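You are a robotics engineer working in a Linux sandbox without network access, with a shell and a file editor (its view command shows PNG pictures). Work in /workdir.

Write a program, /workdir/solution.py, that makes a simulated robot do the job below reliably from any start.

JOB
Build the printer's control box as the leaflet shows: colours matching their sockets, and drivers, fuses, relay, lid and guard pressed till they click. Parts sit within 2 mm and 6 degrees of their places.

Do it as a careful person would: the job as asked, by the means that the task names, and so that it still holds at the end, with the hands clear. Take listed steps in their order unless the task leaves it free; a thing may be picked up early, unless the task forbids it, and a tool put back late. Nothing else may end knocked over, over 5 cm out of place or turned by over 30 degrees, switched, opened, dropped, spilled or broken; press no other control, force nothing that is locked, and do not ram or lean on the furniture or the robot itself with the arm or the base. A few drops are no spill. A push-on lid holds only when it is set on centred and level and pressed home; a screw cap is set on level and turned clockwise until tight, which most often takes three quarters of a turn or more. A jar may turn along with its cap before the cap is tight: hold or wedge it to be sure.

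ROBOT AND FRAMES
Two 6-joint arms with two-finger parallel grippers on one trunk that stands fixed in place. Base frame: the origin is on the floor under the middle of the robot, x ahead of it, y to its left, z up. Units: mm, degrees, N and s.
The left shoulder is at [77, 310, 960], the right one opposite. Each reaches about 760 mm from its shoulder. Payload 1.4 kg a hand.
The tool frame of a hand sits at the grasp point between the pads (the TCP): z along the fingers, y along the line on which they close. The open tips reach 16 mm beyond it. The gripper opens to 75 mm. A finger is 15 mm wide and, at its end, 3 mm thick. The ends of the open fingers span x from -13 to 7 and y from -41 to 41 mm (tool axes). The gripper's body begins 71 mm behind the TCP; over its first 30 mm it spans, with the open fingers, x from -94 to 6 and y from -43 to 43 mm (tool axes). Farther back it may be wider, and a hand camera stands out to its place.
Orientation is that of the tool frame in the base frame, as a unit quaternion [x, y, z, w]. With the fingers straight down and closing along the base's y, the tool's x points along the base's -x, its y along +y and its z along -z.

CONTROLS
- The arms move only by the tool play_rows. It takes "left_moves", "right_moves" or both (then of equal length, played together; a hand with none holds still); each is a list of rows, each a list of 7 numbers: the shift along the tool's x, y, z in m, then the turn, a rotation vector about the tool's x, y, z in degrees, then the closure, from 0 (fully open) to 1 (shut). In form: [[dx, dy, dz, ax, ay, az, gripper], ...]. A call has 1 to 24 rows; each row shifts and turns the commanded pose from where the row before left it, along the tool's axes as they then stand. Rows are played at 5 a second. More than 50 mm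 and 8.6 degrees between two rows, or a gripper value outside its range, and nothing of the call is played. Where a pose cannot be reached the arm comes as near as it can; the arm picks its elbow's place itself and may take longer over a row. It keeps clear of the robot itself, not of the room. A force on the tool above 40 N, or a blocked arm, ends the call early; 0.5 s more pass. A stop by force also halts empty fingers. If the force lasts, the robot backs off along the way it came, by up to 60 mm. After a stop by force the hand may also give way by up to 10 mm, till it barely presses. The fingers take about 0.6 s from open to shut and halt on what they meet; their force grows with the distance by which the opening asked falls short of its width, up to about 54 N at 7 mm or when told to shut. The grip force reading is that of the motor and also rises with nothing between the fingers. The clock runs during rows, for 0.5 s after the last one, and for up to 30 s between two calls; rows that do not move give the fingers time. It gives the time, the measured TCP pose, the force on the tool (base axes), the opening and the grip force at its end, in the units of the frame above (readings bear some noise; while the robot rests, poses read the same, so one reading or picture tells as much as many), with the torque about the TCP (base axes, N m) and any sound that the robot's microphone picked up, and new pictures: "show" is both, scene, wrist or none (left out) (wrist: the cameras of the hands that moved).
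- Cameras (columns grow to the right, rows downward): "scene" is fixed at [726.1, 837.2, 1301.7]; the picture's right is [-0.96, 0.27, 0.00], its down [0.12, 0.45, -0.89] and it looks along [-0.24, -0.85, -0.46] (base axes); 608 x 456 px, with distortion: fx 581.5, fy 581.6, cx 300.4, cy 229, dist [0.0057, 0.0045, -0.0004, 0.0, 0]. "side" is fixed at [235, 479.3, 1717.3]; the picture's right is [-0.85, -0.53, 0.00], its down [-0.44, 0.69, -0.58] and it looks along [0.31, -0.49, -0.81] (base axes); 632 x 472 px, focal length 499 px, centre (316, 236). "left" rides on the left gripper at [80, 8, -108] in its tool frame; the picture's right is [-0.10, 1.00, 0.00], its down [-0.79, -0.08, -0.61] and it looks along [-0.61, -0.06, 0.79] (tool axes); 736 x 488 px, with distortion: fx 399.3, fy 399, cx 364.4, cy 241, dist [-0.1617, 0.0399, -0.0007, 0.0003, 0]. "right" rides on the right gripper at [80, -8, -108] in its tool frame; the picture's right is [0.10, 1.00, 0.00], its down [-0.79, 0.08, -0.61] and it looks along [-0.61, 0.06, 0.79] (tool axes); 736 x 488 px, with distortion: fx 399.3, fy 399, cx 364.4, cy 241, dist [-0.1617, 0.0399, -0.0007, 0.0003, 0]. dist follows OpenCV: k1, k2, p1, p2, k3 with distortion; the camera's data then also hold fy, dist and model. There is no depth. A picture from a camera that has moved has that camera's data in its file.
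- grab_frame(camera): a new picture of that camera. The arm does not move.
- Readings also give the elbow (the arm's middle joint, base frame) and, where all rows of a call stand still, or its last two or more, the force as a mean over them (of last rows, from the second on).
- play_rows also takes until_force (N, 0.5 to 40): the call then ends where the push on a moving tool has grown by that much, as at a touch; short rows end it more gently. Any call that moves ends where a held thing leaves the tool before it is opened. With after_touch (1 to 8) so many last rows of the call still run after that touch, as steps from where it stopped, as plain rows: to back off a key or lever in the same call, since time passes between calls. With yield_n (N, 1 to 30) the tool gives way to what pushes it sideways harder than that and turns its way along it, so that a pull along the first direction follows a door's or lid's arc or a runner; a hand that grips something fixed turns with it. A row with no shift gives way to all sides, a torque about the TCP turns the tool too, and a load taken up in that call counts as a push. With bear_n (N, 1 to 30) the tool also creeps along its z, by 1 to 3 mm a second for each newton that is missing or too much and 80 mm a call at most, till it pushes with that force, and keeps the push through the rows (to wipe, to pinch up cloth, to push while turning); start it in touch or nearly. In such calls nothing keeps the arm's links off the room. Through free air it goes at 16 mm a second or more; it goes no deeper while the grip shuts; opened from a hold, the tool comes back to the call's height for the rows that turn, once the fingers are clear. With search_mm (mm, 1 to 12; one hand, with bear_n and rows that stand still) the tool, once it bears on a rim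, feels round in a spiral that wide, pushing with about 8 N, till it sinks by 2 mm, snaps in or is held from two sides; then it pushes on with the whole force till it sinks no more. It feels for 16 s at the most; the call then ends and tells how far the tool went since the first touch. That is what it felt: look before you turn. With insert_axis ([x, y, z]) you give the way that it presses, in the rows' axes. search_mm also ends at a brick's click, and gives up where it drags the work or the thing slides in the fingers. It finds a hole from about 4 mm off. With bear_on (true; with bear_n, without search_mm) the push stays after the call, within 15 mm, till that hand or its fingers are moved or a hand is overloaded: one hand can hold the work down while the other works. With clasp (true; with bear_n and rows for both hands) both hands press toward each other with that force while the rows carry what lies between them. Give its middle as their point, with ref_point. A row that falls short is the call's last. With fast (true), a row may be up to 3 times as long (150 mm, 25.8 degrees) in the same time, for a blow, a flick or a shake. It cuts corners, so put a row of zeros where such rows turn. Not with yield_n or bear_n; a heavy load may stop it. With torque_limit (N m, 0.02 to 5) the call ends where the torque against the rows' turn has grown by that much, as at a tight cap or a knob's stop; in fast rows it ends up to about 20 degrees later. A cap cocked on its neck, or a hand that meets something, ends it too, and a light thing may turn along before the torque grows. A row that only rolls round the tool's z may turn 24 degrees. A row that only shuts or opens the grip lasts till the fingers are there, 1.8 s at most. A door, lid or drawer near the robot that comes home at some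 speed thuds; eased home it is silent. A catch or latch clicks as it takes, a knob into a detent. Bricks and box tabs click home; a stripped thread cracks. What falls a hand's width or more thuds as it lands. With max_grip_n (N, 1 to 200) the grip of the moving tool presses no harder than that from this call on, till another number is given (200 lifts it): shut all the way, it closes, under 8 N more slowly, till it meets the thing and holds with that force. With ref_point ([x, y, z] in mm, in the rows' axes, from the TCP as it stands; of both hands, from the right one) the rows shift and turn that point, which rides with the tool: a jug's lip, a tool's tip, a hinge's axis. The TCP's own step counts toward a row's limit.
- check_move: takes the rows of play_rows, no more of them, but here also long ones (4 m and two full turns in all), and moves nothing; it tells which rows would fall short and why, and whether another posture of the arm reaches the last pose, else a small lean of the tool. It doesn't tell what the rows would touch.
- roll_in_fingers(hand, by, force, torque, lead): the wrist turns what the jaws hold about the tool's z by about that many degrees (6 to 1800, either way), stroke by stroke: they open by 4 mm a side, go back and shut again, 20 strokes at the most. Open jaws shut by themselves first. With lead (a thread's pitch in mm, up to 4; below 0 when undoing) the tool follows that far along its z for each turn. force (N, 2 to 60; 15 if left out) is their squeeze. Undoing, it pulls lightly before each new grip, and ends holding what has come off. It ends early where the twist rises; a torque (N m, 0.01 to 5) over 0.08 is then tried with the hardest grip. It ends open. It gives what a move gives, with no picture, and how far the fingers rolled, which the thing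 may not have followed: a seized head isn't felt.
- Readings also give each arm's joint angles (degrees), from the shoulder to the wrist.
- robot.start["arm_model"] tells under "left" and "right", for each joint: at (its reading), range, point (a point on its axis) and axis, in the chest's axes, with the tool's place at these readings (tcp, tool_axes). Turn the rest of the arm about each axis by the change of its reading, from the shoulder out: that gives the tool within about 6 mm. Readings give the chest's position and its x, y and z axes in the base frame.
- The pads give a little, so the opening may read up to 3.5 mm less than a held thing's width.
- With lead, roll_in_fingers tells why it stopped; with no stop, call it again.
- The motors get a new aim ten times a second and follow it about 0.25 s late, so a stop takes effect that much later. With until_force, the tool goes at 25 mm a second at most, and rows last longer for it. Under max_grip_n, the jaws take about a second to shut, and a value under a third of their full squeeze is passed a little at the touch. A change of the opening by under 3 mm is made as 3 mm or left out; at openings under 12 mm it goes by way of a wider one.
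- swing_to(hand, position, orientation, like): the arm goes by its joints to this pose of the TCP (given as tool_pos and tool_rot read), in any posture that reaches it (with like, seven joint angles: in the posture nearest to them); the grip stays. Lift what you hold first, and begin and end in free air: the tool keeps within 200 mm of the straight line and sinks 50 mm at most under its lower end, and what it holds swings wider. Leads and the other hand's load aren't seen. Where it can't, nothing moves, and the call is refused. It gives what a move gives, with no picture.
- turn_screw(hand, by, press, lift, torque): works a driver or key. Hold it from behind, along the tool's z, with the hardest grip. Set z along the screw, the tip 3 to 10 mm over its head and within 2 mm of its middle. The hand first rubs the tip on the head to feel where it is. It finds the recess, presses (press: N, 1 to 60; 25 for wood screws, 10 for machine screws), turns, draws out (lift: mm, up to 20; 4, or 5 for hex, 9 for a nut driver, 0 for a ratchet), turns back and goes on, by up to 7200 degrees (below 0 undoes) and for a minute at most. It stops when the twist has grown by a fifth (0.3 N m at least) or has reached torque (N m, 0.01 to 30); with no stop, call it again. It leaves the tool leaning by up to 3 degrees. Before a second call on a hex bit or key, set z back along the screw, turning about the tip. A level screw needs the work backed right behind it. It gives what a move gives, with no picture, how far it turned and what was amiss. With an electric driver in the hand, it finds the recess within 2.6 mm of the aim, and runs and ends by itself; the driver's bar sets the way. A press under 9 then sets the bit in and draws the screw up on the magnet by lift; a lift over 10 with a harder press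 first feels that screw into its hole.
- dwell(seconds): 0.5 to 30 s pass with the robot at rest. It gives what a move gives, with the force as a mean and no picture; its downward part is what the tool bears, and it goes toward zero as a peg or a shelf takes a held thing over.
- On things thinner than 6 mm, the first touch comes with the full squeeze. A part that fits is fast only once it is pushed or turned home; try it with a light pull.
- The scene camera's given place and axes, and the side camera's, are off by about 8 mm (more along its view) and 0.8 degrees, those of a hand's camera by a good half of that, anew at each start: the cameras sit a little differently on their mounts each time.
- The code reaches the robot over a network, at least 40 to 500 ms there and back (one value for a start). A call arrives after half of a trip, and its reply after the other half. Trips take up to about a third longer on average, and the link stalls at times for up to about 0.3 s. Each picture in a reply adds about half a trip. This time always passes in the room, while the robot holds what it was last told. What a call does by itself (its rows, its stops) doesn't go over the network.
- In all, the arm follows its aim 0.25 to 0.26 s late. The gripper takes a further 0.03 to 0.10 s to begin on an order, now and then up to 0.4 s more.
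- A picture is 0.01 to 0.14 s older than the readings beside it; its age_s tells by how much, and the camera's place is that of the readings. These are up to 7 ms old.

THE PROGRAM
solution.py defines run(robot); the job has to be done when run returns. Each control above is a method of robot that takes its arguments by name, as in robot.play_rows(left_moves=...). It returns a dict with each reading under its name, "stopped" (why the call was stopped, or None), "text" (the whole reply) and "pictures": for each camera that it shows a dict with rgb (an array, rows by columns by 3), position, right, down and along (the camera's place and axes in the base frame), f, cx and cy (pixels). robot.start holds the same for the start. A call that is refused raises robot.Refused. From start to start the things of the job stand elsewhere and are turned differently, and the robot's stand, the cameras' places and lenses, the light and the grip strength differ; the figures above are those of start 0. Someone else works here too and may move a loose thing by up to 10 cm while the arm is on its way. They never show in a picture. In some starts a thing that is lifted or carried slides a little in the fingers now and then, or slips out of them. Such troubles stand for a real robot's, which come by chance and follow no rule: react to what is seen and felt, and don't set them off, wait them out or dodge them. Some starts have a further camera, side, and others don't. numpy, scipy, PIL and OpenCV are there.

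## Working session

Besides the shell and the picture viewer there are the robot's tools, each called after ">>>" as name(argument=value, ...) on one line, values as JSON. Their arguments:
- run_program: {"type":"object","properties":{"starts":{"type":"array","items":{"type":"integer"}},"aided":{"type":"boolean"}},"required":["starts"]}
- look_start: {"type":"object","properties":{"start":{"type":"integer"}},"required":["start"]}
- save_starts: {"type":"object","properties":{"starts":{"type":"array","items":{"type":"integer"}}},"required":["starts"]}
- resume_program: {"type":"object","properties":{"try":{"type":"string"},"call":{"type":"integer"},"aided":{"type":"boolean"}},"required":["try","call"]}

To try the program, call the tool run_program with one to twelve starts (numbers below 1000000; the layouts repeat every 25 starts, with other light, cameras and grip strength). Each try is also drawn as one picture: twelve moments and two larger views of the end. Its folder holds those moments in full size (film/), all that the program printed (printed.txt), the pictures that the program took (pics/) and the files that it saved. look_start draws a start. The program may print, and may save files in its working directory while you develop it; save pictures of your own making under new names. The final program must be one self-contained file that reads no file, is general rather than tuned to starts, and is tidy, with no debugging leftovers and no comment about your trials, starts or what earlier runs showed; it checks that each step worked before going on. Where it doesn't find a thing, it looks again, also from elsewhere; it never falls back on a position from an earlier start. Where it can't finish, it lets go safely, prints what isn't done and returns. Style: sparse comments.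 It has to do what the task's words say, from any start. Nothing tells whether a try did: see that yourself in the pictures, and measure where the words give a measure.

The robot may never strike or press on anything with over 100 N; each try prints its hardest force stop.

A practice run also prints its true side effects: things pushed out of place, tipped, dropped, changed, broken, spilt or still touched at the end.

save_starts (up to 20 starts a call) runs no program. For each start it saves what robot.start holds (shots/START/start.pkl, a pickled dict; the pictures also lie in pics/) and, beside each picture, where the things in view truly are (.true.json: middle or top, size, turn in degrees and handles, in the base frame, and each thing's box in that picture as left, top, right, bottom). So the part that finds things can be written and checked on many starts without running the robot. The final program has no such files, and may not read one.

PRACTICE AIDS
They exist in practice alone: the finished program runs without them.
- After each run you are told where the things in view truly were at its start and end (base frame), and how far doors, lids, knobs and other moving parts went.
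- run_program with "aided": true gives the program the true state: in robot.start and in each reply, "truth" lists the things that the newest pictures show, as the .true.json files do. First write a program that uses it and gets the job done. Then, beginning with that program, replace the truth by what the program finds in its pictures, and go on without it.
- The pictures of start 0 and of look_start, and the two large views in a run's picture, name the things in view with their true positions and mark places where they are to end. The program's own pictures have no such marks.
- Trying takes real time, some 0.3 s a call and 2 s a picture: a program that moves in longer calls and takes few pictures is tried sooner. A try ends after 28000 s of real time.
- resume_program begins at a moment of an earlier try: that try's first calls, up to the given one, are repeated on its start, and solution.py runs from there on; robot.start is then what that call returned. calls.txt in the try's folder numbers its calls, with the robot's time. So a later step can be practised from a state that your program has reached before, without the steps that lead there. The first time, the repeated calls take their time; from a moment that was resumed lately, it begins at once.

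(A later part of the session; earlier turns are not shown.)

```bash
cd /workdir; sed -n 1076,1605p solution.py
```

```text
# ---------------------------------------------------------------- finding things

def resting_turns(model):
    """Rotations at which a thing lies still: on its feet and, if it is small, on any broad face of its hull."""
    if model.half.max() > 15:
        return [np.eye(3)]
    planes = np.unique(ConvexHull(model.corners).equations.round(3), axis=0)
    heights = planes[:, :3] @ model.centre + planes[:, 3]
    feet = model.centre - planes[:, :3] * heights[:, None]
    steady = (feet @ planes[:, :3].T + planes[:, 3] < .02).all(1)
    return [Rotation.align_vectors(-UP, n)[0].as_matrix() for n in planes[steady, :3]]


def apart(thing, A, B):
    """The angle between two poses of a thing, given its symmetry."""
    return min(angle(inv(A) @ B @ S) for S in thing.symmetries)


class Finder:
    AREA = np.stack(np.mgrid[200:720, -720:680], -1).astype(np.float32)

    def __init__(self, world, trays):
        self.world, self.trays, self.lenience = world, trays, 0

    def floor(self, point, trays=None):
        """The height of the table or tray under a point."""
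        on = any((np.abs(xf(inv(self.world.where(t)), point)[:2]) < t.model.half[:2]).all()
                 for t in trays or self.trays if t.T is not None)
        return TRAY if on else TABLE

    def ground(self, thing, point):
        """The height at which a thing lies about a point, and how uneven it is there; it may have fallen on others."""
        if thing.plan is None:
            return self.floor(point), 0
        radius = np.linalg.norm(thing.model.half[:2])
        around = point[:2] + np.vstack([disc(0, 0, share * radius, 16) for share in (.3, .7, 1.1)])
        heights = Terrain(self.world, self.trays, self.world.stack(thing), 0).under(around)
        return np.median(heights[:32]), np.ptp(heights) * (np.ptp(heights) > 2)

    @staticmethod
    def lay(model, point, R, floor):
        """The pose of a model that rests at this turn with its middle over the point."""
        low = ((model.corners - model.centre) @ R[2]).min()
        return pose(np.r_[point[:2], floor - low] - R @ model.centre, R)

    def tipped(self, model, T, floor):
        """The pose in which a model comes to rest from T: on its nearest face."""
        normal = max((R[2] for R in resting_turns(model)), key=lambda n: n @ T[2, :3])
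        R = Rotation.align_vectors(UP, T[:3, :3] @ normal)[0].as_matrix() @ T[:3, :3]
        return self.lay(model, xf(T, model.centre), R, floor)

    def settle(self, thing, T, ground, mm=3, degrees=3):
        """Expect a thing to rest near T."""
        (floor, uneven), size = ground, thing.model.half.max()
        unsure = (3 if floor < TRAY and any(t.T is None for t in self.trays) else .4) + min(uneven / 2, 8)
        level = (2 if size < 15 else .3) + min(20 * uneven / size, 15)
        self.world.put(thing, self.tipped(thing.model, T, floor), (mm, mm, unsure), (level, level, degrees))

    def unhidden(self, arm, view, thing=None):
        """Which pixels show neither a hand nor a known thing; with a thing given, nor a known one of its colour."""
        mask, screens = np.ones_like(view.valid, np.uint8), self.world.screens(arm)
        up = self.world.locate(arm)[0][2, :3]
        solids = [(xf(T, P), colour, k < 2) for k, (model, T) in enumerate(screens) for P, colour, _ in model.solids]
        for P, colour, hand in sorted(solids, key=lambda s: (s[2], (s[0] @ up).max())):
            if P[:, 2].min() > 10:
                shows = thing is not None and not hand and colour != (thing.colour or thing.model.solids[0][1])
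                cv2.fillConvexPoly(mask, cv2.convexHull(np.int32(view.pixel(P))), int(shows))
        return cv2.erode(mask * view.valid, np.ones((9, 9), np.uint8))

    def from_above(self, arm, view, mask, z, step=1):
        """The picture laid out on a level plane: its points, their colours and which of them the mask shows."""
        points = np.insert(self.AREA[::step, ::step], 2, z, 2)
        P = xf(inv(self.world.locate(arm)[0]), points)
        uv = np.float32(view.pixel(P))
        shown = cv2.remap(mask, uv[..., 0], uv[..., 1], cv2.INTER_NEAREST) > 0
        return points, view.colours(uv), shown & (P[..., 2] > 20)

    def find_tray(self, arm, view, tray):
        """Look for a rectangle of the tray's size that is less yellow than the table."""
        points, colours, shown = self.from_above(arm, view.even, self.unhidden(arm, view), TABLE + 6, 2)
        tint = cv2.GaussianBlur(colours[..., 2], (0, 0), 1.5)
        slope = np.stack(np.gradient(tint))
        size = np.linalg.norm(slope, axis=0)
        slope *= shown * size / (size ** 2 + 4) * (size < 25)
        for other in self.trays:
            if other.T is not None:
                slope *= (np.abs(xf(inv(self.world.where(other)), points)[..., :2]) > other.model.half[:2] + 15).any(-1)
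        best = 0, None
        for yaw in np.arange(0, 180, 2.5):
            box = np.zeros((220, 220), np.float32)
            cv2.fillConvexPoly(box, np.int32(rect(0, 0, 165, 100) @ spin(2, yaw)[1::-1, :2].T + 110.5), 1)
            score = sum(cv2.filter2D(s, -1, k, borderType=cv2.BORDER_CONSTANT) for s, k in zip(slope, np.gradient(box)))
            if score.max() / 530 > best[0]:
                best = score.max() / 530, flat(*points.reshape(-1, 3)[score.argmax(), :2], TABLE, yaw)
        if best[0] > .45:
            self.world.put(tray, best[1], (8, 8, .3), (.2, .2, 2))
            if self.world.track(arm, view, tray, False):
                for thing in self.world.things:
                    if thing.T is not None and thing not in self.trays and self.floor(thing.T[:3, 3], [tray]) > TABLE:
                        self.world.level(thing, self.lay(thing.model, thing.T[:3, 3], thing.T[:3, :3], TRAY)[2, 3])
                return True
            tray.T = None
        return False

    def spots(self, arm, view, thing):
        """Points on the table at which the picture may show the thing, the likeliest first."""
        top = max(self.world.stack(thing), key=lambda t: (t.colour == ORANGE, t.colour == GREEN, t is thing))
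        fallen = thing.plan is not None and self.lenience > 0
        mask = self.unhidden(arm, view, top if fallen else None)
        points = (self.blobs if top.colour else self.patterns)(arm, view, mask, top)
        if fallen:
            eye, terrain = self.world.locate(arm)[0][:3, 3], Terrain(self.world, self.trays, (), 0)
            lifts = np.arange(60., -1, -2)
            paths = [p + np.outer(lifts, eye - p) / (eye - p)[2] for p in points]
            points = [P[np.argmax((TRAY + lifts <= terrain.under(P)) | (lifts == 0))] for P in paths]
        front = min((self.world.where(t)[0, 3] - 150 for t in self.trays if t.T is not None), default=200)
        return [p for p in points if front < p[0] < 700 and abs(p[1]) < 680]

    def blobs(self, arm, view, mask, thing):
        mask, half = mask * (likeness(view.soft, thing.colour) > .5), thing.model.half
        mask = cv2.morphologyEx(mask, cv2.MORPH_CLOSE, np.ones((5, 5), np.uint8))
        stats, centres = (a[1:] for a in cv2.connectedComponentsWithStats(mask)[2:])
        C, rays = self.world.locate(arm)[0], view.ray(centres)
        ranges = (C[2, 3] - TRAY - half[2]) / np.maximum(-rays @ C[2, :3], .05)
        points = xf(C, rays * ranges[:, None])
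        share = stats[:, 4] * (ranges / view.f) ** 2 * rays[:, 2] ** 3 / (4 * np.sort(half)[1:].prod())
        ok = (share > .12) & (share < 1.7)
        return points[ok][np.argsort(np.abs(np.log(share[ok] / .7)))]

    def patterns(self, arm, view, mask, thing):
        model = thing.model
        points, colours, shown = self.from_above(arm, view, mask, TRAY - 1 + 2 * model.half[2])
        light, score = np.sqrt(np.maximum(colours.mean(2), 0)), -1
        rays = unit(np.insert(np.stack(np.mgrid[-24:25, -24:25], -1).reshape(-1, 2), 2, -2000, 1))
        for yaw in range(0, 90, 15):
            pattern = model.hits(flat(0, 0, -2000 - 2 * model.half[2], yaw), rays, ())[3].mean(1).reshape(49, 49)
            pattern = cv2.GaussianBlur(np.sqrt(pattern, dtype=np.float32), (0, 0), 1)
            score = np.maximum(score, cv2.matchTemplate(light, pattern, cv2.TM_CCOEFF_NORMED))
        score = np.pad(score, 24) * shown
        peaks = (score == cv2.dilate(score, np.ones((41, 41), np.uint8))) & (score > .58)
        return points[peaks][np.argsort(-score[peaks])][:3] - UP * model.half[2]

    def explain(self, arm, view, thing, point, ground):
        """Fits of a thing, with all that sits on it, at rest about a point; the best first, or none if that is poor."""
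        world, stack = self.world, self.world.stack(thing)
        C, others = world.locate(arm)[0], world.screens(arm, stack)
        thing.T = np.eye(4)
        model = thing.model if len(stack) == 1 else Model(
            [(xf(world.where(t), P), colour, weight) for t in stack for P, colour, weight in t.model.solids], 2)
        radius = view.f * np.linalg.norm(model.half) / np.linalg.norm(point - C[:3, 3])
        blur, step = 1 + int(radius / 50), 15 if radius < 40 else 10 if model.half[0] < 30 else 5
        turns = []
        for R, yaw in itertools.product(resting_turns(thing.model), np.arange(0, 360, step)):
            if all(apart(thing, pose(R=spin(2, yaw) @ R), pose(R=S)) > 2 for S in turns if thing.turns > 1):
                turns.append(spin(2, yaw) @ R)
        tries = [sweep(view, model, inv(C) @ self.lay(model, point, R, ground[0]), int(radius / 2) + 8, others, blur)
                 for R in turns]
        fits = []

        def weigh(guess, reaches=None):
            self.settle(thing, C @ guess, ground, 15, 10)
            T, _, S = world.relative(arm, thing)
            fit = (Fit(view, model, guess, T, np.linalg.inv(S), others, reaches) if reaches
                   else match(view, model, T, S, others))
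            if fit and fit.seen:
                fit.colours, fit.start = agreement(view, model, fit.T, others), thing.T
                fit.merit = (fit.score - .3) * fit.seen + 60 * fit.colours - .5 * fit.surprise
                fits.append(fit)
                fits.sort(key=lambda f: -f.merit)

        for _, guess in sorted(tries, key=lambda t: -t[0])[:12]:
            weigh(guess, (5 * blur, 3 * blur, 4, 2.5, 1.5))
        if radius > 60 and fits and .3 < fits[0].score < .6 and fits[0].colours > .5:
            for fit in fits[:6]:
                weigh(fit.T)
        if fits and thing.turns == 1:
            weigh(fits[0].T @ flat(0, 0, 0, 180), (2.5, 1.5))
        thing.T = None
        least, hues = (thing.least - self.lenience, .5) if len(stack) == 1 else (.41, .35)
        good = fits and fits[0].score >= least and fits[0].colours >= hues and fits[0].seen >= 2.5 * model.half.max()
        return fits if good else []

    def identify(self, arm, view, thing, point):
        """Put a thing where the picture shows it about a point, unless a missing look-alike fits better there.

        Returns by how much that pose leads other turns of it, or None if none fits.
        """
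        ground = self.ground(thing, point)
        fits = self.explain(arm, view, thing, point, ground)
        if not fits:
            return None
        best = fits[0]
        rivals = {t.model: t for t in self.world.things if t.T is None and t.model is not thing.model
                  and t.colour == thing.colour and np.abs(t.model.half - thing.model.half).max() < 3}
        if any(f.merit > best.merit for t in rivals.values() for f in self.explain(arm, view, t, point, ground)):
            return None
        self.settle(thing, best.start, ground, 15, 10)
        self.world.learn(arm, thing, best)
        return best.merit - max((f.merit for f in fits if apart(thing, f.T, best.T) > 30), default=0)


# ---------------------------------------------------------------- the job

HAND, SPREADS = hand_points()
SQUARE = (0, 90, 180, 270)
TIP = np.array([0., 0, 16])
GIVE = .12  # mm that an arm sinks by its readings, but not in truth, for a newton
RELEASE = 6  # by how much the fingers open to leave a part
STATIONS = [np.array([x, y, TABLE]) for x, ys in ((440, (280, 30, -230, -450)), (570, (-480, -220, 40, 300)),
                                                  (360, (280, 0, -300)), (450, (500, -600))) for y in ys]


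class Hopeless(Exception):
    pass


class Missing(Trouble):
    def __init__(self, thing, why='is not where it was'):
        super().__init__('the %s %s' % (thing.name, why))
        self.thing = thing


def hold(point, yaw, tilt):
    R = aim(yaw, tilt)
    return pose(np.asarray(point, float) - R @ PINCH, R)


def grips(middle, across_x, across_y, heights, offsets=(0,)):
    """Grips on a block. Across each axis it has a width and a cost, or None; the first height is the best."""
    return [(flat(*middle, z, yaw) @ pose((offset, 0, 0)), way[0], way[1] + 3 * abs(offset) + 6 * k)
            for yaw, way in zip(SQUARE, 2 * [across_y, across_x]) if way
            for k, z in enumerate(heights) for offset in offsets]


def tilt_of(T):
    return np.degrees(np.arctan2(-T[..., 2, 0], -T[..., 2, 2]))


def outline(model):
    """Points all round a model's lower side."""
    ring = model.corners[ConvexHull(model.corners[:, :2]).vertices]
    P = np.vstack([np.linspace(a, b, 2 + int(np.linalg.norm(b - a) / 8)) for a, b in zip(ring, np.roll(ring, 1, 0))])
    return np.vstack([P * [1, 1, 0], P * [.5, .5, 0], model.corners])


class Plan:
    """An arm, its tool's pose in the part's frame, the width that it grips, its opening and where the part goes."""

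    def __init__(self, arm, grasp, width, opening, place):
        self.arm, self.grasp, self.width, self.opening, self.place = arm, grasp, width, opening, place


class Job:
    def __init__(self, robot):
        self.robot = robot
        self.left, self.right = self.arms = [Arm(robot, 'left'), Arm(robot, 'right')]
        walls = [(flat(x, s * 46.5, 16, yaw), 3, abs(x) / 5)
                 for x in range(-48, 49, 16) for s in (1, -1) for yaw in (0, 180)]
        walls += [(flat(s * 60.4, y, 16, yaw), 3, 3 + abs(y) / 5)
                  for y in (-17, 0, 20) for s in (1, -1) for yaw in (90, 270)]
        self.case = Thing('case', case_model(), BLUE, 1, walls, .5)
        self.board = Thing('board', board_model(), GREEN, 1, grips((2, -9), (20, 0), (13, 8), [17]), .48)
        self.board.goes_on(self.case, flat(0, -.1, 11.85), 6.5, False)
        ways = grips((0, 0), (12, 0), None, [17.7]) + grips((0, 0), (15.2, 25), (20.3, 25), [11])
        model = driver_model()
        self.drivers = [Thing('driver %d' % k, model, BLUE, 1, ways, .5, 4) for k in (1, 2, 3, 4)]
        # A push outside the pegs tips the board till its corner meets the floor; the last two sockets lie that far out.
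        for driver, socket, share in zip(self.drivers, DRIVER_SOCKETS, (0, 0, .5, 1)):
            driver.goes_on(self.board, flat(*socket, 3.1), 7.2)
            driver.lean = twist(share * np.r_[.2, .8, 0, np.radians([-8.2, 2.7, 0])])
        ways = grips((0, 0), (6.3, 0), (19, 25), [16.5])
< truncated lines 272-281 >
...d', lid_model(), ORANGE, 2, grips((0, 0), (52, 0), (52, 25), [36]))
        self.lid.goes_on(self.case, flat(0, 0, 17), 5)
        self.lid.span = 42
        self.fan = Thing('fan', fan_model(), None, 4, grips((0, 0), (40, 0), (40, 0), [7.3]), .47, 3.5)
        self.fan.goes_on(self.lid, flat(0, 0, 38.9), 16.5, False)
        self.guard = Thing('guard', guard_model(), None, 4, grips((0, 0), (40, 0), (40, 0), [7]), .6, 3.5)
        self.guard.goes_on(self.lid, flat(0, 0, 48.9), 6.5)
        self.trays = [Thing('tray', tray_model(), SLATE, 2) for _ in range(2)]
        self.todo = [self.board, *self.drivers, *self.fuses, self.relay, self.lid, self.fan, self.guard]
        self.world = World(self.arms, [self.case, *self.todo, *self.trays])
        self.finder = Finder(self.world, self.trays)
        self.parked, self.busy, self.holders, self.attempt, self.failed = set(), self.left, [], None, []

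    # -- getting about

    def terrain(self, without=()):
        return Terrain(self.world, self.trays, without)

    def load(self, arm):
        return next((t for t in self.world.things if t.parent is arm), None)

    def in_hand(self, part):
        return inv(part.parent.tool()) @ self.world.where(part)

    def underside(self, arm):
        """Points under a hand and what it holds, in the tool's frame."""
        part = self.load(arm)
        return np.vstack([HAND + SPREADS * arm.width] + ([xf(self.in_hand(part), outline(part.model))] if part else []))

    def park(self, arm):
        if arm not in self.parked:
            side = np.sign(arm.kin.base[1])
            self.cross(arm, hold((270, side * 400, 950), side * 20, 0))
            self.parked.add(arm)

    def travel(self, arm, goal, **options):
        self.park(self.right if arm is self.left else self.left)
        if arm in self.parked:
            arm.sync(arm.cmd)
        self.parked.discard(arm)
        self.busy = arm
        self.cross(arm, goal, **options)

    def cross(self, arm, goal, **options):
        """Go up, across at the lowest level that is clear, and down."""
        terrain, start = self.terrain(), arm.tool()
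        points = np.vstack([self.underside(arm), HAND + SPREADS * 75 * (1 - options.get('closure', arm.closure))])
        for level in min(start[2, 3], goal[2, 3]) + np.arange(0, 200, 8):
            A, B = (raised(T, max(0, level - T[2, 3])) for T in (start, goal))
            up, down = arm.line(start, A), arm.line(B, goal)
            qs = np.linspace(up[-1], down[0], 50)
            if terrain.room(arm.kin.tool(qs + self.world.error(arm, qs)), points).min() > 15:
                break
        arm.glide(np.vstack([up, qs, down]), **options)

    # -- searching

    def landmarks(self, arm, but=()):
        eye = self.world.locate(arm)[0][:3, 3]
        return [t for t in self.world.things if t not in but and t.T is not None and t.parent is None
                and np.linalg.norm(self.world.where(t)[:3, 3] - eye) < 230 + 2.5 * t.model.half.max()]

    def scan(self, point, distance, turn):
        """Look at a point past the fingertips with the best placed hand; returns that arm, or None."""
        for arm in sorted(self.arms, key=lambda a: abs(a.kin.base[1] - point[1]) + 1000 * bool(self.load(a))):
            radial = np.degrees(np.arctan2(*(point - arm.kin.base)[1::-1]))
            for tilt, more in ((5, 0), (-5, 0), (12, 0), (-15, 0), (20, 0), (28, 10), (35, 40)):
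                R = aim(radial + turn, tilt)
                goal = pose(point - R @ (arm.mount[:3, 3] + (distance + more) * unit(np.array([-.4, 0, 1]))), R)
                if arm.kin.slack(arm.solve(goal)) > 2:
                    self.travel(arm, goal, show=True, closure=arm.closure * bool(self.load(arm)))
                    arm.look(also=self.landmarks(arm))
                    return arm
        return None

    def inspect(self, thing, point):
        """Look closely, and from other sides, till it is clear whether and how the thing lies at a point."""
        failures = evidence = 0
        for distance, turn in ((235, 0), (195, 0), (195, 40), (195, -40)):
            arm = self.scan(point, distance + .6 * thing.model.half.max(), turn)
            if arm is None:
                continue
            if thing.T is None:
                spots = [p for p in self.finder.spots(arm, arm.last, thing) if np.linalg.norm(p - point) < 50]
                if not spots:
                    return
                point = min(spots, key=lambda p: np.linalg.norm(p - point))
            else:
                point = xf(thing.T, thing.model.centre)
            before, lead = thing.T, self.finder.identify(arm, arm.last, thing, point)
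            if lead is None:
                failures, evidence = failures + 1, 0
            else:
                evidence = lead + evidence * (before is not None and apart(thing, before, thing.T) < 30)
            if failures == 2 or evidence > 12:
                return

    def search(self, near=None):
        """Look over the table, first about a point, till every thing is found."""
        things = sorted(self.world.things, key=lambda t: (t in self.trays, t.model.half.max() < 30, t is self.case))
        for turn, self.finder.lenience in ((0, 0), (30, .04), (-30, .08)):
            points = STATIONS[:] if near is None else [near, *sorted(STATIONS, key=lambda p: np.linalg.norm(p - near))]
            tried = []
            while points and (wanted := [t for t in things if t.T is None]):
                point = points.pop(0)
                arm = self.scan(point, 360, turn)
                if arm is None:
                    continue
                for tray in [t for t in wanted if t in self.trays][:1]:
                    if self.finder.find_tray(arm, arm.last, tray) and abs(tray.T[0, 3] - 20 - point[0]) > 20:
                        points.insert(0, tray.T[:3, 3] - [20, 0, 0])
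                leads = [(t, p) for t in wanted if t not in self.trays for p in self.finder.spots(arm, arm.last, t)]
                for thing, spot in leads:
                    taken = any((np.abs(xf(inv(t.T), spot) - t.model.centre) < t.model.half + 10).all()
                                for t in wanted if t.T is not None and t not in self.trays)
                    again = any(model is thing.model and np.linalg.norm(spot - p) < 15 for model, p in tried)
                    unlikely = not turn and thing not in (self.case, self.relay) and (spot[:2] > (640, 530)).any()
                    if thing.T is None and not (taken or again or unlikely):
                        tried.append((thing.model, spot))
                        self.inspect(thing, spot)
        if any(t.T is None for t in things):
            raise Hopeless('not found: ' + ', '.join(t.name for t in things if t.T is None))

    # -- planning

    def strain(self, arm, T):
        """What it costs to work with the tool at these poses; infinite beyond the reach."""
        q = arm.solve(T)
        slack = arm.kin.slack(q)
        tilt = tilt_of(T)
        cost = np.abs(tilt - 6) / 2 + np.maximum(14 - slack, 0) * 1.5 + np.interp(q[..., 2], (0, 52, 58), (90, 3.6, 0))
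        cost += 1.5 * np.maximum(np.abs(tilt - 6) - 42, 0) + np.maximum(np.abs(q[..., 0]) - 50, 0)
        for bad in self.failed:
            off = np.linalg.norm((T - bad)[..., :3, :], axis=-2)
            cost = cost + 12 * ((off[..., 3] < 20) & (off[..., :3].max(-1) < .3))
        return np.where((slack > 3) & (np.abs(T[..., 2, 1]) < .2) & (T[..., 2, 2] < -.5), cost, np.inf)

    def grasps(self, arm, part):
        """The ways in which the arm can take a part, or holds it: tool poses in its frame, widths, openings, costs."""
        if part.parent is arm:
            return (np.array([a]) for a in (inv(self.in_hand(part)), part.plan.width, part.plan.opening, 0))
        tilts = np.arange(-180, 180, 3)
        grasps = np.concatenate([frame @ hold((0, 0, 0), 0, tilts) for frame, _, _ in part.grips])
        widths, costs = np.repeat([g[1:] for g in part.grips], len(tilts), 0).T
        tools, terrain = self.world.where(part) @ grasps, self.terrain()
        costs = costs + self.strain(arm, tools)
        grasps, tools, widths, costs = (a[np.isfinite(costs)] for a in (grasps, tools, widths, costs))
        rooms = [terrain.room(tools, HAND + SPREADS * (widths + gap)[:, None, None]) for gap in (6, 9, 12, 17)]
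        narrow = np.min(rooms[2:], 0) < np.minimum(np.min(rooms[:2], 0) - 1, 1)
        room = np.where(narrow, np.min(rooms[:2], 0), np.min(rooms[2:], 0))
        lift = np.clip(2.6 - room, 0, part.lift)
        grasps[:, :3, 3] += lift[:, None] * self.world.where(part)[2, :3]
        hidden = self.terrain([part]).room(tools, np.linspace(arm.mount[:3, 3], PINCH, 24)[:-2]) < 0
        costs += 3 * lift + 6 * np.maximum(2.6 - room - lift, 0) + 40 * hidden + 15 * narrow
        return (a[room + lift > .8] for a in (grasps, widths, widths + np.where(narrow, 9, 17), costs))

    def plan(self, part, places, costs=0, tilts=(-58, 58)):
        """The cheapest way to take a part and bring it to one of these places, or None."""
        terrain, held, best = self.terrain([part]), part.parent in self.arms, (np.inf, None)
        costs = np.broadcast_to(costs, len(places))
        for arm in [part.parent] if held else self.arms:
            grasps, widths, openings, extra = self.grasps(arm, part)
            x, y, z = np.einsum('pi,gij->jgp', places[:, 2, :3], grasps[:, :3, :3])
            tilt = np.degrees(np.arctan2(-x, -z))
            g, p = np.nonzero((np.abs(y) < (.19 if held else .06)) & (tilts[0] < tilt) & (tilt < tilts[1]))
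            bound = extra[g] + costs[p] + np.abs(tilt[g, p] - 6) / 2
            for k in np.array_split(np.argsort(bound), len(bound) // 1000 + 1):
                if not len(k) or bound[k[0]] >= best[0]:
                    break
                tools = places[p[k]] @ grasps[g[k]]
                total = extra[g[k]] + costs[p[k]] + self.strain(arm, tools)
                i = np.flatnonzero(total < best[0])
                hands = HAND + SPREADS * (widths[g[k[i]], None, None] + RELEASE)
                i = i[terrain.room(tools[i], hands) > 2 - 3 * held]
                if len(i):
                    j = k[i[total[i].argmin()]]
                    best = total[i].min(), Plan(arm, grasps[g[j]], widths[g[j]], openings[g[j]], places[p[j]])
        return best[1]

    def seats(self, part):
        return self.world.where(part.base) @ part.seat @ part.symmetries @ part.lean

    def least_tilt(self, arm, places, point, yaws):
        """For each place of the case, the least tilt at which the arm reaches a point of it."""
        tilts = np.arange(0, 41, 2)
        q = arm.solve(places[:, None, None] @ hold(point, np.array(yaws)[:, None], tilts))
        return np.where((arm.kin.slack(q) > 10) & (q[..., 2] > 50), tilts, 60).min((1, 2))

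    def awkwardness(self, places):
        """How badly the arms have to stretch or twist to fill the case at these places."""
        turn = np.abs(wrap(np.degrees(np.arctan2(places[:, 1, 0], places[:, 0, 0])) + 100))
        needs = [self.least_tilt(self.left, places, (x, 21, 32), [90]) for x in (-36, 36)]
        needs += [self.least_tilt(self.right, places, (*RELAY_SOCKET, 32), SQUARE) - 2,
                  self.least_tilt(self.right, places, (0, 0, 53), (0, 180))]
        return np.max(needs, 0) + .2 * np.sum(needs, 0) + turn / 10 + np.maximum(turn - 40, 0)

    def case_places(self):
        """Places for the case on the bare table between the trays, as near the front as it goes."""
        terrain = self.terrain([self.case])
        middles = np.array([self.world.where(tray)[:3, 3] for tray in self.trays])
        rim = outline(self.case.model) * [1.13, 1.16, 0]
        places = []
        for yaw in np.arange(0, 360, 7.5):
            depth = (np.abs(spin(2, yaw)[0, :2]) * self.case.model.half[:2]).sum()
            x, y = np.meshgrid(middles[:, 0].mean() - 105 + depth + np.arange(0, 130, 10),
                               np.arange(*np.sort(middles[:, 1]) + [200, -200], 6))
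            T = pose(np.stack([x, y, 0 * x + TABLE], -1), spin(2, yaw))
            free = terrain.under(xf(T, rim)).max(-1) < TABLE + 1
            places += [row[ok][0] for row, ok in zip(T, free) if ok.any()]
        return np.reshape(places, (-1, 4, 4))

    def rests(self, part):
        """Places to set a part down and their costs: on its feet if possible, else ready to be stood up."""
        terrain, small = self.terrain([part]), part.model.half.max() < 15
        grid = np.mgrid[-130:131:20, -65:66:13, 4:5].reshape(3, -1).T
        spots = np.vstack([xf(self.world.where(tray), grid) for tray in self.trays])
        radius = 29 if small else np.linalg.norm(part.model.half[:2]) + 4
        around = np.c_[np.vstack([disc(0, 0, r, 24) for r in np.linspace(0, radius, 6)]), np.zeros(144)]
        spots = spots[terrain.under(spots[:, None] + around).max(1) < TRAY + 1.5]
        for holder in self.holders:
            spots = spots[np.linalg.norm(spots - holder, axis=1) > radius + 16]
        feet = part.model.feet.max(0)
        steady = .65 * np.degrees(np.arctan2(feet[[1, 0]], part.model.centre[2])) * small
        stands = feet[:2].min() > 1
        turns = [(spin(axis, lean), abs(lean) * 2.5 + 500 * (not stands))
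                 for axis in (0, 1) for lean in range(-24, 25, 3) if abs(lean) <= steady[axis]]
        turns += [(spin(axis, side + lean), 200 + abs(lean))
                  for axis in (0, 1) for side in (90, -90) for lean in range(-30, 31, 10) if small]
        R = (spin(2, np.arange(0, 360, 15))[:, None] @ [R for R, _ in turns]).reshape(-1, 3, 3)
        cost = np.tile([cost for _, cost in turns], 24)
        origins = -R @ part.model.centre - np.outer(((part.model.corners - part.model.centre) @ R[:, 2].T).min(0), UP)
        places, costs = [np.empty((0, 4, 4))], [[]]
        for arm, reach in itertools.product(self.arms, (320, 420)):
            out, chosen = (spots - arm.kin.base)[:, :2], []
            far = np.linalg.norm(out, axis=1)
            for k in np.argsort(np.abs(far - reach) + np.abs(out[:, 1]) / 5):
                if len(chosen) < 4 and all(np.linalg.norm(spots[k] - spots[j]) > 40 for j in chosen):
                    chosen.append(k)
                    askew = np.abs(R[:, :2, 2] @ unit(out[k]) + (1 if stands else -.35))
                    places.append(pose(spots[k] + origins, R))
                    costs.append(cost + np.where(cost < 200, 0, 100 * askew + abs(far[k] - 420) / 4))
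        places, costs = np.concatenate(places), np.concatenate(costs)
        if not stands and self.world.known(part.base):
            T, parent, part.parent = part.T, part.parent, None
            for k in np.argsort(costs)[:200]:
                part.T = self.finder.tipped(part.model, places[k], TRAY)
                costs[k] -= 150 * bool(self.seating(part))
            part.T, part.parent = T, parent
        return places, costs
```

```bash
cd /workdir; sed -n 1605,1961p solution.py; for f in src/*.py; do diff -u dev/src_054/$(basename $f) $f; done
```

```text
    # -- handling

    def take(self, part, plan):
        arm, world, part.plan = plan.arm, self.world, plan
        if part.parent is arm:
            return
        planned = world.where(part)
        self.attempt = planned @ plan.grasp
        for height in (65, 24, 3):
            goal = raised(world.where(part) @ plan.grasp, height) @ pose((0, 0, -.4 * height * (height > 3)))
            if height == 65:
                self.travel(arm, goal, show=True, closure=0)
            else:
                arm.move(goal, speed=8 if height == 3 else 20, show=True, closure=1 - plan.opening / 75)
            seen = arm.look(part, also=self.landmarks(arm, [part, *self.trays]))[0]
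            if not (seen or seen is None and height < 65):
                raise Missing(part)
            moved = inv(planned) @ world.where(part)
            if height == 65 and (angle(moved) > 12 or np.linalg.norm(moved[:3, 3]) > 25):
                raise Trouble('the %s lies elsewhere' % part.name)
        widest = part.spare + (np.ptp(part.model.corners @ plan.grasp[:3, 1]) if part.clicks else plan.width)
        # Too wide a grip has caught a holder or a rim as well: the part is nearer to the camera than it seemed.
        for nearer in (0, 3, 6):
            sight = unit((world.locate(arm)[0] - world.where(part))[:3, 3])
            goal = pose(nearer * sight) @ world.where(part) @ plan.grasp
            arm.creep(goal, PINCH, (1, .7, .7), (1, 1.5, 1.5))
            if np.linalg.norm(xf(goal, PINCH) - xf(arm.tool(), PINCH)) > 3.5:
                raise Missing(part)
            width = arm.shut(60 if part.clicks else 40)
            if plan.width - 3.5 < width < widest:
                break
            arm.open_to(plan.opening)
            if width < widest or nearer == 6:
                raise Missing(part)
        plan.width = max(plan.width, arm.width)
        # The pads centre the part and set it square to themselves.
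        off = untwist(pose(-PINCH) @ inv(arm.tool()) @ goal @ pose(PINCH)) * [1, 0, 1, 0, 1, 0]
        held = arm.tool() @ pose(PINCH) @ twist(off) @ pose(-PINCH) @ inv(plan.grasp)
        world.put(part, inv(world.locate(arm)[0]) @ held, .35, .7, arm)
        world.unsettle(part, .3)
        if self.at_seat(part):
            return
        start = arm.tool()
        arm.rise(22, show=True)
        self.check_hold(part)
        if part in self.fuses and self.holder_follows(part, held):
            arm.move(start, speed=6)
            self.let_go(part, plan.opening)
            raise Missing(part, 'jams in its holder')

    def holder_follows(self, fuse, stood):
        """Whether the dark face of the holder shows under a lifted fuse rather than where it stood."""
        def light(T):
            T = inv(self.world.locate(fuse.parent)[0]) @ T
            eye = inv(T)[:2, 3]
            face = np.c_[eye / np.abs(eye / HOLDER).max() + disc(0, 0, 1.8), np.full(12, 3)]
            return np.median(fuse.parent.last.colours(fuse.parent.last.pixel(xf(T, face))).mean(1))

        upright = stood[2, 2] > .95 and stood[2, 3] < TRAY + 5
        return upright and light(self.world.where(fuse)) < .7 * light(stood)

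    def check_hold(self, part, landmarks=()):
        """Look how a part sits in the fingers; it may have slid or dropped."""
        arm = part.parent
        self.world.unsettle(part, .06)
        if arm.look(part, also=landmarks)[0] is False or arm.width < part.plan.width - 3.5:
            raise Missing(part)

    def let_go(self, part, opening, onto=None):
        arm = part.parent
        arm.open_to(opening)
        self.world.attach(part, onto)
        arm.rise(40, show=True)

    def set_down(self, part):
        """Put a held part on the table or a tray, and see where it comes to rest."""
        arm, place = part.parent, part.plan.place
        self.attempt = place @ inv(self.in_hand(part))
        self.travel(arm, raised(self.attempt, 20), show=True)
        self.check_hold(part, self.landmarks(arm))
        goal = raised(place, 6) @ inv(self.in_hand(part))
        arm.move(goal, speed=8)
        arm.creep(goal, xf(self.in_hand(part), part.model.centre), (2.5, 2.5, 2), (1.5, 1.5, 3), tries=8)
        arm.sink((self.world.where(part) - place)[2, 3] + 1.5)
        arm.relax()
        self.let_go(part, part.plan.opening)
        self.finder.settle(part, part.T, (self.finder.floor(part.T[:3, 3]), 0))
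        if not arm.look(part)[0]:
            raise Missing(part)

    def gap(self, part, seat):
        """Where the part is, seen from its seat."""
        return inv(self.world.where(part.base) @ seat) @ self.world.where(part)

    def aside(self, part, seat, offset):
        return np.linalg.norm(self.gap(part, seat)[:2, 3] - part.lean[:2, 3] / 2 - offset)

    def at_seat(self, part):
        return part.base is not None and np.linalg.norm(self.gap(part, part.seat)[:3, 3]) < part.depth + 5

    def entry(self, part, seat):
        """How far the highest of its feet has gone in."""
        return part.depth - xf(self.gap(part, seat), part.model.feet)[:, 2].max()

    def line_up(self, part, seat, offset):
        """Bring a held part just over its seat."""
        arm, world = part.parent, self.world
        touch, degrees = part.depth + angle(part.lean) / 6, (.8, .8, min(.6, 15 / part.model.half[0]))

        def goal(height):
            place = world.where(part.base) @ seat @ pose((*offset, 0)) @ part.lean
            return raised(place, touch + height) @ inv(self.in_hand(part))

        def check(may_hide=True):
            self.check_hold(part)
            world.unsettle(part.base, .03)
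            seen = world.track(arm, arm.last, part.base)
            if part is self.lid and not may_hide:
                seen = world.track(arm, arm.last, self.board) or seen
            elif part.base is self.board and (not seen or tilt_of(arm.tool()) > 40):
                seen = world.track(arm, arm.last, self.case) or seen
            if not (seen or may_hide and seen is None):
                raise Missing(part.base)

        if np.linalg.norm(self.gap(part, seat)[:3, 3]) > touch + 20:
            if part.model.half[0] > 30:
                # A broad part hides its seat, so the first look is from beside it.
                terrain, points = self.terrain(), self.underside(arm)
                peeks = [goal(height) @ pose((0, side * 1.3 * part.model.half[0], 0))
                         for height in (40, 70) for side in (1, -1)]
                self.travel(arm, min(peeks, key=lambda T: (terrain.room(T, points) < 12, arm.solve(T)[2] < 40,
                                                           np.linalg.norm((T - arm.tool())[:3, 3]))), show=True)
                check(False)
            self.travel(arm, goal(25), show=True)
            check(part.model.half[0] > 30)
        arm.move(goal(9), speed=12, show=True)
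        check()
        for _ in range(5):
            there = arm.creep(goal(-1.2), self.in_hand(part)[:3, 3], (.5, .35, 2.5), degrees, 6.2)
            before = self.gap(part, seat)
            if before[2, 3] < touch + 1:
                if self.aside(part, seat, offset) < 1.1 or before[2, 3] < part.depth - 2.5:
                    break
                arm.rise(7)
            check()
            if there and np.abs((before - self.gap(part, seat))[:2, 3]).max() < .35:
                break

    def push_home(self, part, seat, offset):
        """Lower and press a part that is lined up. False if it only rests on the rim."""
        arm, world, point = part.parent, self.world, self.in_hand(part)[:3, 3]
        arm.clicked = False
        arm.sink(self.gap(part, seat)[2, 3] - part.depth + 1)
        if self.aside(part, seat, offset) > 1.9 and self.gap(part, seat)[2, 3] > part.depth - 2.5:
            return False
        heights = []
        for force in (3, 7, 11, 15, 18, 21, 24, 27) if part.clicks else (1.5, 2.5, 3, 4, 4, 4, 5, 5):
            pressing = arm.press(force, point, -(world.where(part.base) @ seat @ part.lean)[:3, 2])
            heights.append(self.gap(part, seat)[2, 3] + GIVE * force)
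            astray = force < 8 and self.aside(part, seat, offset) > 5
            if not pressing or astray or (arm.clicked if part.clicks else heights[-1] < 1 and force > 2):
                break
        arm.relax()
        world.strain(arm, force / 2)
        world.unsettle(part, .3)
        world.unsettle(part.base, .3)
        if arm.clicked or not part.clicks:
            return arm.clicked or heights[-1] < max(part.depth - 3.5, heights[0] - 2.2)
        world.unsettle(part, 1)
        self.check_hold(part)
        world.track(arm, arm.last, part.base)
        return self.entry(part, seat) > 2.2 and self.aside(part, seat, (0, 0)) < 3

    def lift_off(self, part, seat):
        """Raise a part off the rim. If the board comes up with it, it was in: both go back, and the answer is False."""
        arm, board, start = part.parent, self.board, self.gap(part, seat)
        arm.rise(6, show=True)
        if part.base is not board:
            return True
        self.world.loosen(board, (.5, .5, 4), (4, 4, .5))
        arm.look(self.case, board)
        lifted = ((board.T - board.seat) @ seat)[2, 3] > 3
        self.world.put(board, board.seat, .5, .4, self.case)
        if lifted:
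            square = self.world.where(board) @ seat @ pose(start[:3, 3]) @ part.lean
            arm.move(square @ inv(self.in_hand(part)), speed=6)
            self.push_home(part, seat, self.gap(part, seat)[:2, 3])
        return not lifted

    def thumb(self, arm, part, seat, turn):
        """Press a part along its own axis with the fingertips; if it is cocked, on its higher side."""
        world, gap = self.world, self.gap(part, seat)
        most = np.minimum(.45 * part.model.half[:2], 5)
        height = max(P[:, 2].max() for P, _, _ in part.model.solids if np.ptp(P[:, 1]) > 9)
        top = xf(world.where(part), (*part.grips[0][0][:2, 3] + np.clip(35 * gap[2, :2], -most, most), height))
        goal = pose(top - turn @ TIP, turn)
        arm.move(raised(goal, 6), speed=10, closure=1 - part.span / 75)
        arm.creep(goal, TIP, (.8, .6, 2), (2, 2, 3), 4)
        arm.sink(xf(arm.tool(), TIP)[2] - top[2] + 1)
        for force in (4, 10, 16, 21, 25, 28) if part.clicks else (2, 4):
            if not arm.press(force, TIP, -(world.where(part.base) @ seat @ part.lean @ gap)[:3, 2]) or arm.clicked:
                break
        arm.relax()
        world.unsettle(part.base, .5)
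        arm.rise(30)
        arm.open_to(part.plan.opening + 15, show=True)

    def is_home(self, arm, part, seat):
        """Look at a part that has been let go on its seat."""
        if arm.clicked:
            self.world.put(part, seat, .3, .5, part.base)
        else:
            cocked = 10 if part.model.half.max() < 15 else 3
            self.world.put(part, raised(seat, 1), (.7, .7, 2), (cocked, cocked, 1), part.base)
        seen = arm.look(part.base, part)[1]
        gap = self.gap(part, seat)
        return arm.clicked if part.clicks else seen and np.abs(gap[:3, 3]).max() < 1.5 and angle(gap) < 3

    def work_in(self, part, seat):
        """Push a held part into its seat; where it meets the rim, try again, also a little to each side."""
        if self.at_seat(part) and not self.lift_off(part, seat):
            return
        x, y = self.in_hand(part)[1, :2]
        for along, across in 2 * [(0, 0)] + [(1, 0), (-1, 0), (0, .7), (0, -.7), (2, 0), (-2, 0), (0, 0)]:
            offset = across * x - along * y, across * y + along * x
            self.line_up(part, seat, offset)
            if self.push_home(part, seat, offset) or not self.lift_off(part, seat):
                return
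        raise Hopeless('the %s does not go in' % part.name)

    def insert(self, part):
        arm, world, self.attempt = part.parent, self.world, None
        seat = min(part.seat @ part.symmetries, key=lambda S: angle(inv(world.where(part.base) @ S) @ part.plan.place))
        self.work_in(part, seat)
        turn = arm.tool()[:3, :3]
        self.let_go(part, part.plan.width + RELEASE, part.base)
        self.finish(arm, part, seat, turn)

    def finish(self, arm, part, seat, turn):
        """See that a part is home, or press it there. One that stays out counts as loose, and is taken afresh."""
        for presses in range(4):
            if self.is_home(arm, part, seat):
                return
            if presses == 3 or self.entry(part, seat) < 1:
                break
            self.thumb(arm, part, seat, turn)
        self.world.attach(part, None)
        self.world.unsettle(part, 1.1)
        raise Trouble('the %s does not go home' % part.name)

    def seating(self, part):
        """A plan to seat a part in one grip, or None. A fallen fuse cannot be stood up, so it goes in from the side."""
        return self.plan(part, self.seats(part), tilts=(-40, 58) if part in self.fuses else (-16, 38))

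    def fetch(self, part):
        """Get a part into a grip with which it can be seated; stand it up or turn it first where need be."""
        if part in self.fuses and self.world.where(part)[2, 2] < .9:
            part.model = fuse_model(part.colour, True)
        for _ in range(5):
            if plan := self.seating(part):
                return self.take(part, plan)
            self.shift(part, *self.rests(part))
        raise Hopeless('there is no way to bring the %s to its place' % part.name)

    def shift(self, part, places, costs):
        """Move a thing to the best of these places."""
        plan = self.plan(part, places, costs)
        if plan is None:
            raise Missing(part, 'cannot be moved from where it seems to be')
        self.take(part, plan)
        self.set_down(part)

    def place_case(self):
        """Bring the case to where both arms can work in it."""
        for _ in range(4):
            places = self.case_places()
            if not len(places):
                return
            costs = self.awkwardness(places)
            now = np.inf if self.case.parent else self.awkwardness(self.world.where(self.case)[None])[0]
            if now < costs.min() + 8:
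                return
            self.shift(self.case, places[costs < now], 4 * costs[costs < now])

    # -- the whole job

    def recover(self, trouble):
        """Get clear and forget what is not where it was; returns the point at which to look for it."""
        arm, world = self.busy, self.world
        if self.attempt is not None:
            self.failed.append(self.attempt)
        lost = world.bottom(trouble.thing) if isinstance(trouble, Missing) else self.load(arm)
        arm.move(raised(arm.tool(), max(0, TABLE + 90 - arm.tool()[2, 3])), speed=10)
        if lost is None:
            return None
        if lost.parent is arm and arm.width > 1.5:
            for much in (.3, 3):
                world.unsettle(lost, much)
                if arm.width > lost.plan.width - 3.5 and arm.look(lost)[0]:
                    return None
            self.give_up_hold(arm)
        point = np.r_[world.where(lost)[:2, 3], TABLE]
        lost.T = lost.parent = None
        return point

    def give_up_hold(self, arm):
        """Lower whatever the hand holds onto a free spot, by touch, and let it go."""
        part = self.load(arm)
        plan = self.plan(part, *self.rests(part))
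        if plan:
            self.travel(arm, raised(plan.place, 20) @ inv(self.in_hand(part)))
        arm.touch_down()
        self.let_go(part, part.plan.opening)

    def install(self, part):
        near = None
        for _ in range(8):
            try:
                self.search(near)
                if self.case.parent is None and self.case.T[2, 2] < .999:
                    self.finder.settle(self.case, self.case.T, (self.finder.floor(self.case.T[:3, 3]), 0))
                self.holders = self.holders or [fuse.T[:3, 3] for fuse in self.fuses]
                if part is self.board and part.parent is None:
                    self.place_case()
                self.fetch(part)
                return self.insert(part)
            except Trouble as trouble:
                print('Again with the %s: %s.' % (part.name, trouble))
                near = self.recover(trouble)
        raise Hopeless('too many mishaps with the ' + part.name)

    def build(self):
        for arm in self.arms:
            for _ in range(2):
                self.world.calibrate(arm, arm.view)
            arm.sync()
        while self.todo:
            self.install(self.todo[0])
            self.todo.pop(0)

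    def withdraw(self):
        for arm in self.arms:
            if self.load(arm):
                self.give_up_hold(arm)
        for arm in self.arms:
            self.park(arm)


def run(robot):
    job = Job(robot)
    for step in (job.build, job.withdraw):
        try:
            step()
        except Exception as trouble:
            print('Stopped: %s.' % trouble)
    print('Not done: ' + ', '.join(part.name for part in job.todo) if job.todo else 'The control box is built.')
--- dev/src_054/d_world.py	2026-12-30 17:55:36.744236368 +0000
+++ src/d_world.py	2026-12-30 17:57:33.325789704 +0000
@@ -17,7 +17,7 @@
         self.grips, self.least, self.lift = grips, least, lift
         self.symmetries = flat(0, 0, 0, np.arange(turns) * 360 / turns)
         self.T = self.parent = self.slot = self.base = self.seat = self.depth = self.clicks = self.plan = None
-        self.lean, self.span, self.spare = np.eye(4), 4, 2.5
+        self.lean, self.span, self.spare, self.face_down = np.eye(4), 4, 2.5, False
 
     def goes_on(self, base, seat, depth, clicks=True):
         """Its place on another thing, and how far above that it first touches."""
--- dev/src_054/f_find.py	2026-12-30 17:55:36.744201708 +0000
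+++ src/f_find.py	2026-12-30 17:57:33.325440334 +0000
@@ -1,8 +1,8 @@
 # ---------------------------------------------------------------- finding things
 
-def resting_turns(model):
-    """Rotations at which a thing lies still: on its feet and, if it is small, on any broad face of its hull."""
-    if model.half.max() > 15:
+def resting_turns(model, size=15):
+    """Rotations at which a thing lies still: on its feet and, up to a size, on any broad face of its hull."""
+    if model.half.max() > size:
         return [np.eye(3)]
     planes = np.unique(ConvexHull(model.corners).equations.round(3), axis=0)
     heights = planes[:, :3] @ model.centre + planes[:, 3]
@@ -45,7 +45,7 @@
 
     def tipped(self, model, T, floor):
         """The pose in which a model comes to rest from T: on its nearest face."""
-        normal = max((R[2] for R in resting_turns(model)), key=lambda n: n @ T[2, :3])
+        normal = max((R[2] for R in resting_turns(model, 25)), key=lambda n: n @ T[2, :3])
         R = Rotation.align_vectors(UP, T[:3, :3] @ normal)[0].as_matrix() @ T[:3, :3]
         return self.lay(model, xf(T, model.centre), R, floor)
 
--- dev/src_054/g_job.py	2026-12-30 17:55:36.744157708 +0000
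+++ src/g_job.py	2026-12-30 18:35:02.305302188 +0000
@@ -288,8 +288,8 @@
             places += [row[ok][0] for row, ok in zip(T, free) if ok.any()]
         return np.reshape(places, (-1, 4, 4))
 
-    def rests(self, part):
-        """Places to set a part down and their costs: on its feet if possible, else ready to be stood up."""
+    def rests(self, part, leans=()):
+        """Places to set a part down and their costs: at these leans, or on its feet, or ready to be stood up."""
         terrain, small = self.terrain([part]), part.model.half.max() < 15
         grid = np.mgrid[-130:131:20, -65:66:13, 4:5].reshape(3, -1).T
         spots = np.vstack([xf(self.world.where(tray), grid) for tray in self.trays])
@@ -305,6 +305,8 @@
                  for axis in (0, 1) for lean in range(-24, 25, 3) if abs(lean) <= steady[axis]]
         turns += [(spin(axis, side + lean), 200 + abs(lean))
                   for axis in (0, 1) for side in (90, -90) for lean in range(-30, 31, 10) if small]
+        if leans:
+            turns = [(spin(0, lean) @ spin(2, yaw), 2 * abs(lean - leans[0])) for lean in leans for yaw in SQUARE]
         R = (spin(2, np.arange(0, 360, 15))[:, None] @ [R for R, _ in turns]).reshape(-1, 3, 3)
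         cost = np.tile([cost for _, cost in turns], 24)
         origins = -R @ part.model.centre - np.outer(((part.model.corners - part.model.centre) @ R[:, 2].T).min(0), UP)
@@ -367,7 +369,7 @@
         held = arm.tool() @ pose(PINCH) @ twist(off) @ pose(-PINCH) @ inv(plan.grasp)
         world.put(part, inv(world.locate(arm)[0]) @ held, .35, .7, arm)
         world.unsettle(part, .3)
-        if self.at_seat(part):
+        if self.in_socket(part):
             return
         start = arm.tool()
         arm.rise(22, show=True)
@@ -424,8 +426,8 @@
     def aside(self, part, seat, offset):
         return np.linalg.norm(self.gap(part, seat)[:2, 3] - part.lean[:2, 3] / 2 - offset)
 
-    def at_seat(self, part):
-        return part.base is not None and np.linalg.norm(self.gap(part, part.seat)[:3, 3]) < part.depth + 5
+    def in_socket(self, part):
+        return part.base is self.board and np.linalg.norm(self.gap(part, part.seat)[:3, 3]) < part.depth + 5
 
     def entry(self, part, seat):
         """How far the highest of its feet has gone in."""
@@ -547,7 +549,7 @@
 
     def work_in(self, part, seat):
         """Push a held part into its seat; where it meets the rim, try again, also a little to each side."""
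-        if self.at_seat(part) and not self.lift_off(part, seat):
+        if self.in_socket(part) and not self.lift_off(part, seat):
             return
         x, y = self.in_hand(part)[1, :2]
         for along, across in 2 * [(0, 0)] + [(1, 0), (-1, 0), (0, .7), (0, -.7), (2, 0), (-2, 0), (0, 0)]:
@@ -575,16 +577,28 @@
             self.thumb(arm, part, seat, turn)
         self.world.attach(part, None)
         self.world.unsettle(part, 1.1)
+        # The guard's faces look alike, but it clicks only the right way up.
+        part.face_down = part is self.guard and presses == 3
         raise Trouble('the %s does not go home' % part.name)
 
     def seating(self, part):
         """A plan to seat a part in one grip, or None. A fallen fuse cannot be stood up, so it goes in from the side."""
         return self.plan(part, self.seats(part), tilts=(-40, 58) if part in self.fuses else (-16, 38))
 
+    def turn_over(self, part):
+        """Bring a flat part to a tray, stand it on its edge there, then lay it on its other face."""
+        self.shift(part, *self.rests(part))
+        part.face_down = False
+        for leans in ((90, 85, 95), (160, 145, 130)):
+            self.shift(part, *self.rests(part, leans))
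+        part.T = part.T @ pose(2 * part.model.centre, spin(0, 180))
+
     def fetch(self, part):
         """Get a part into a grip with which it can be seated; stand it up or turn it first where need be."""
         if part in self.fuses and self.world.where(part)[2, 2] < .9:
             part.model = fuse_model(part.colour, True)
+        if part.face_down:
+            self.turn_over(part)
         for _ in range(5):
             if plan := self.seating(part):
                 return self.take(part, plan)
```

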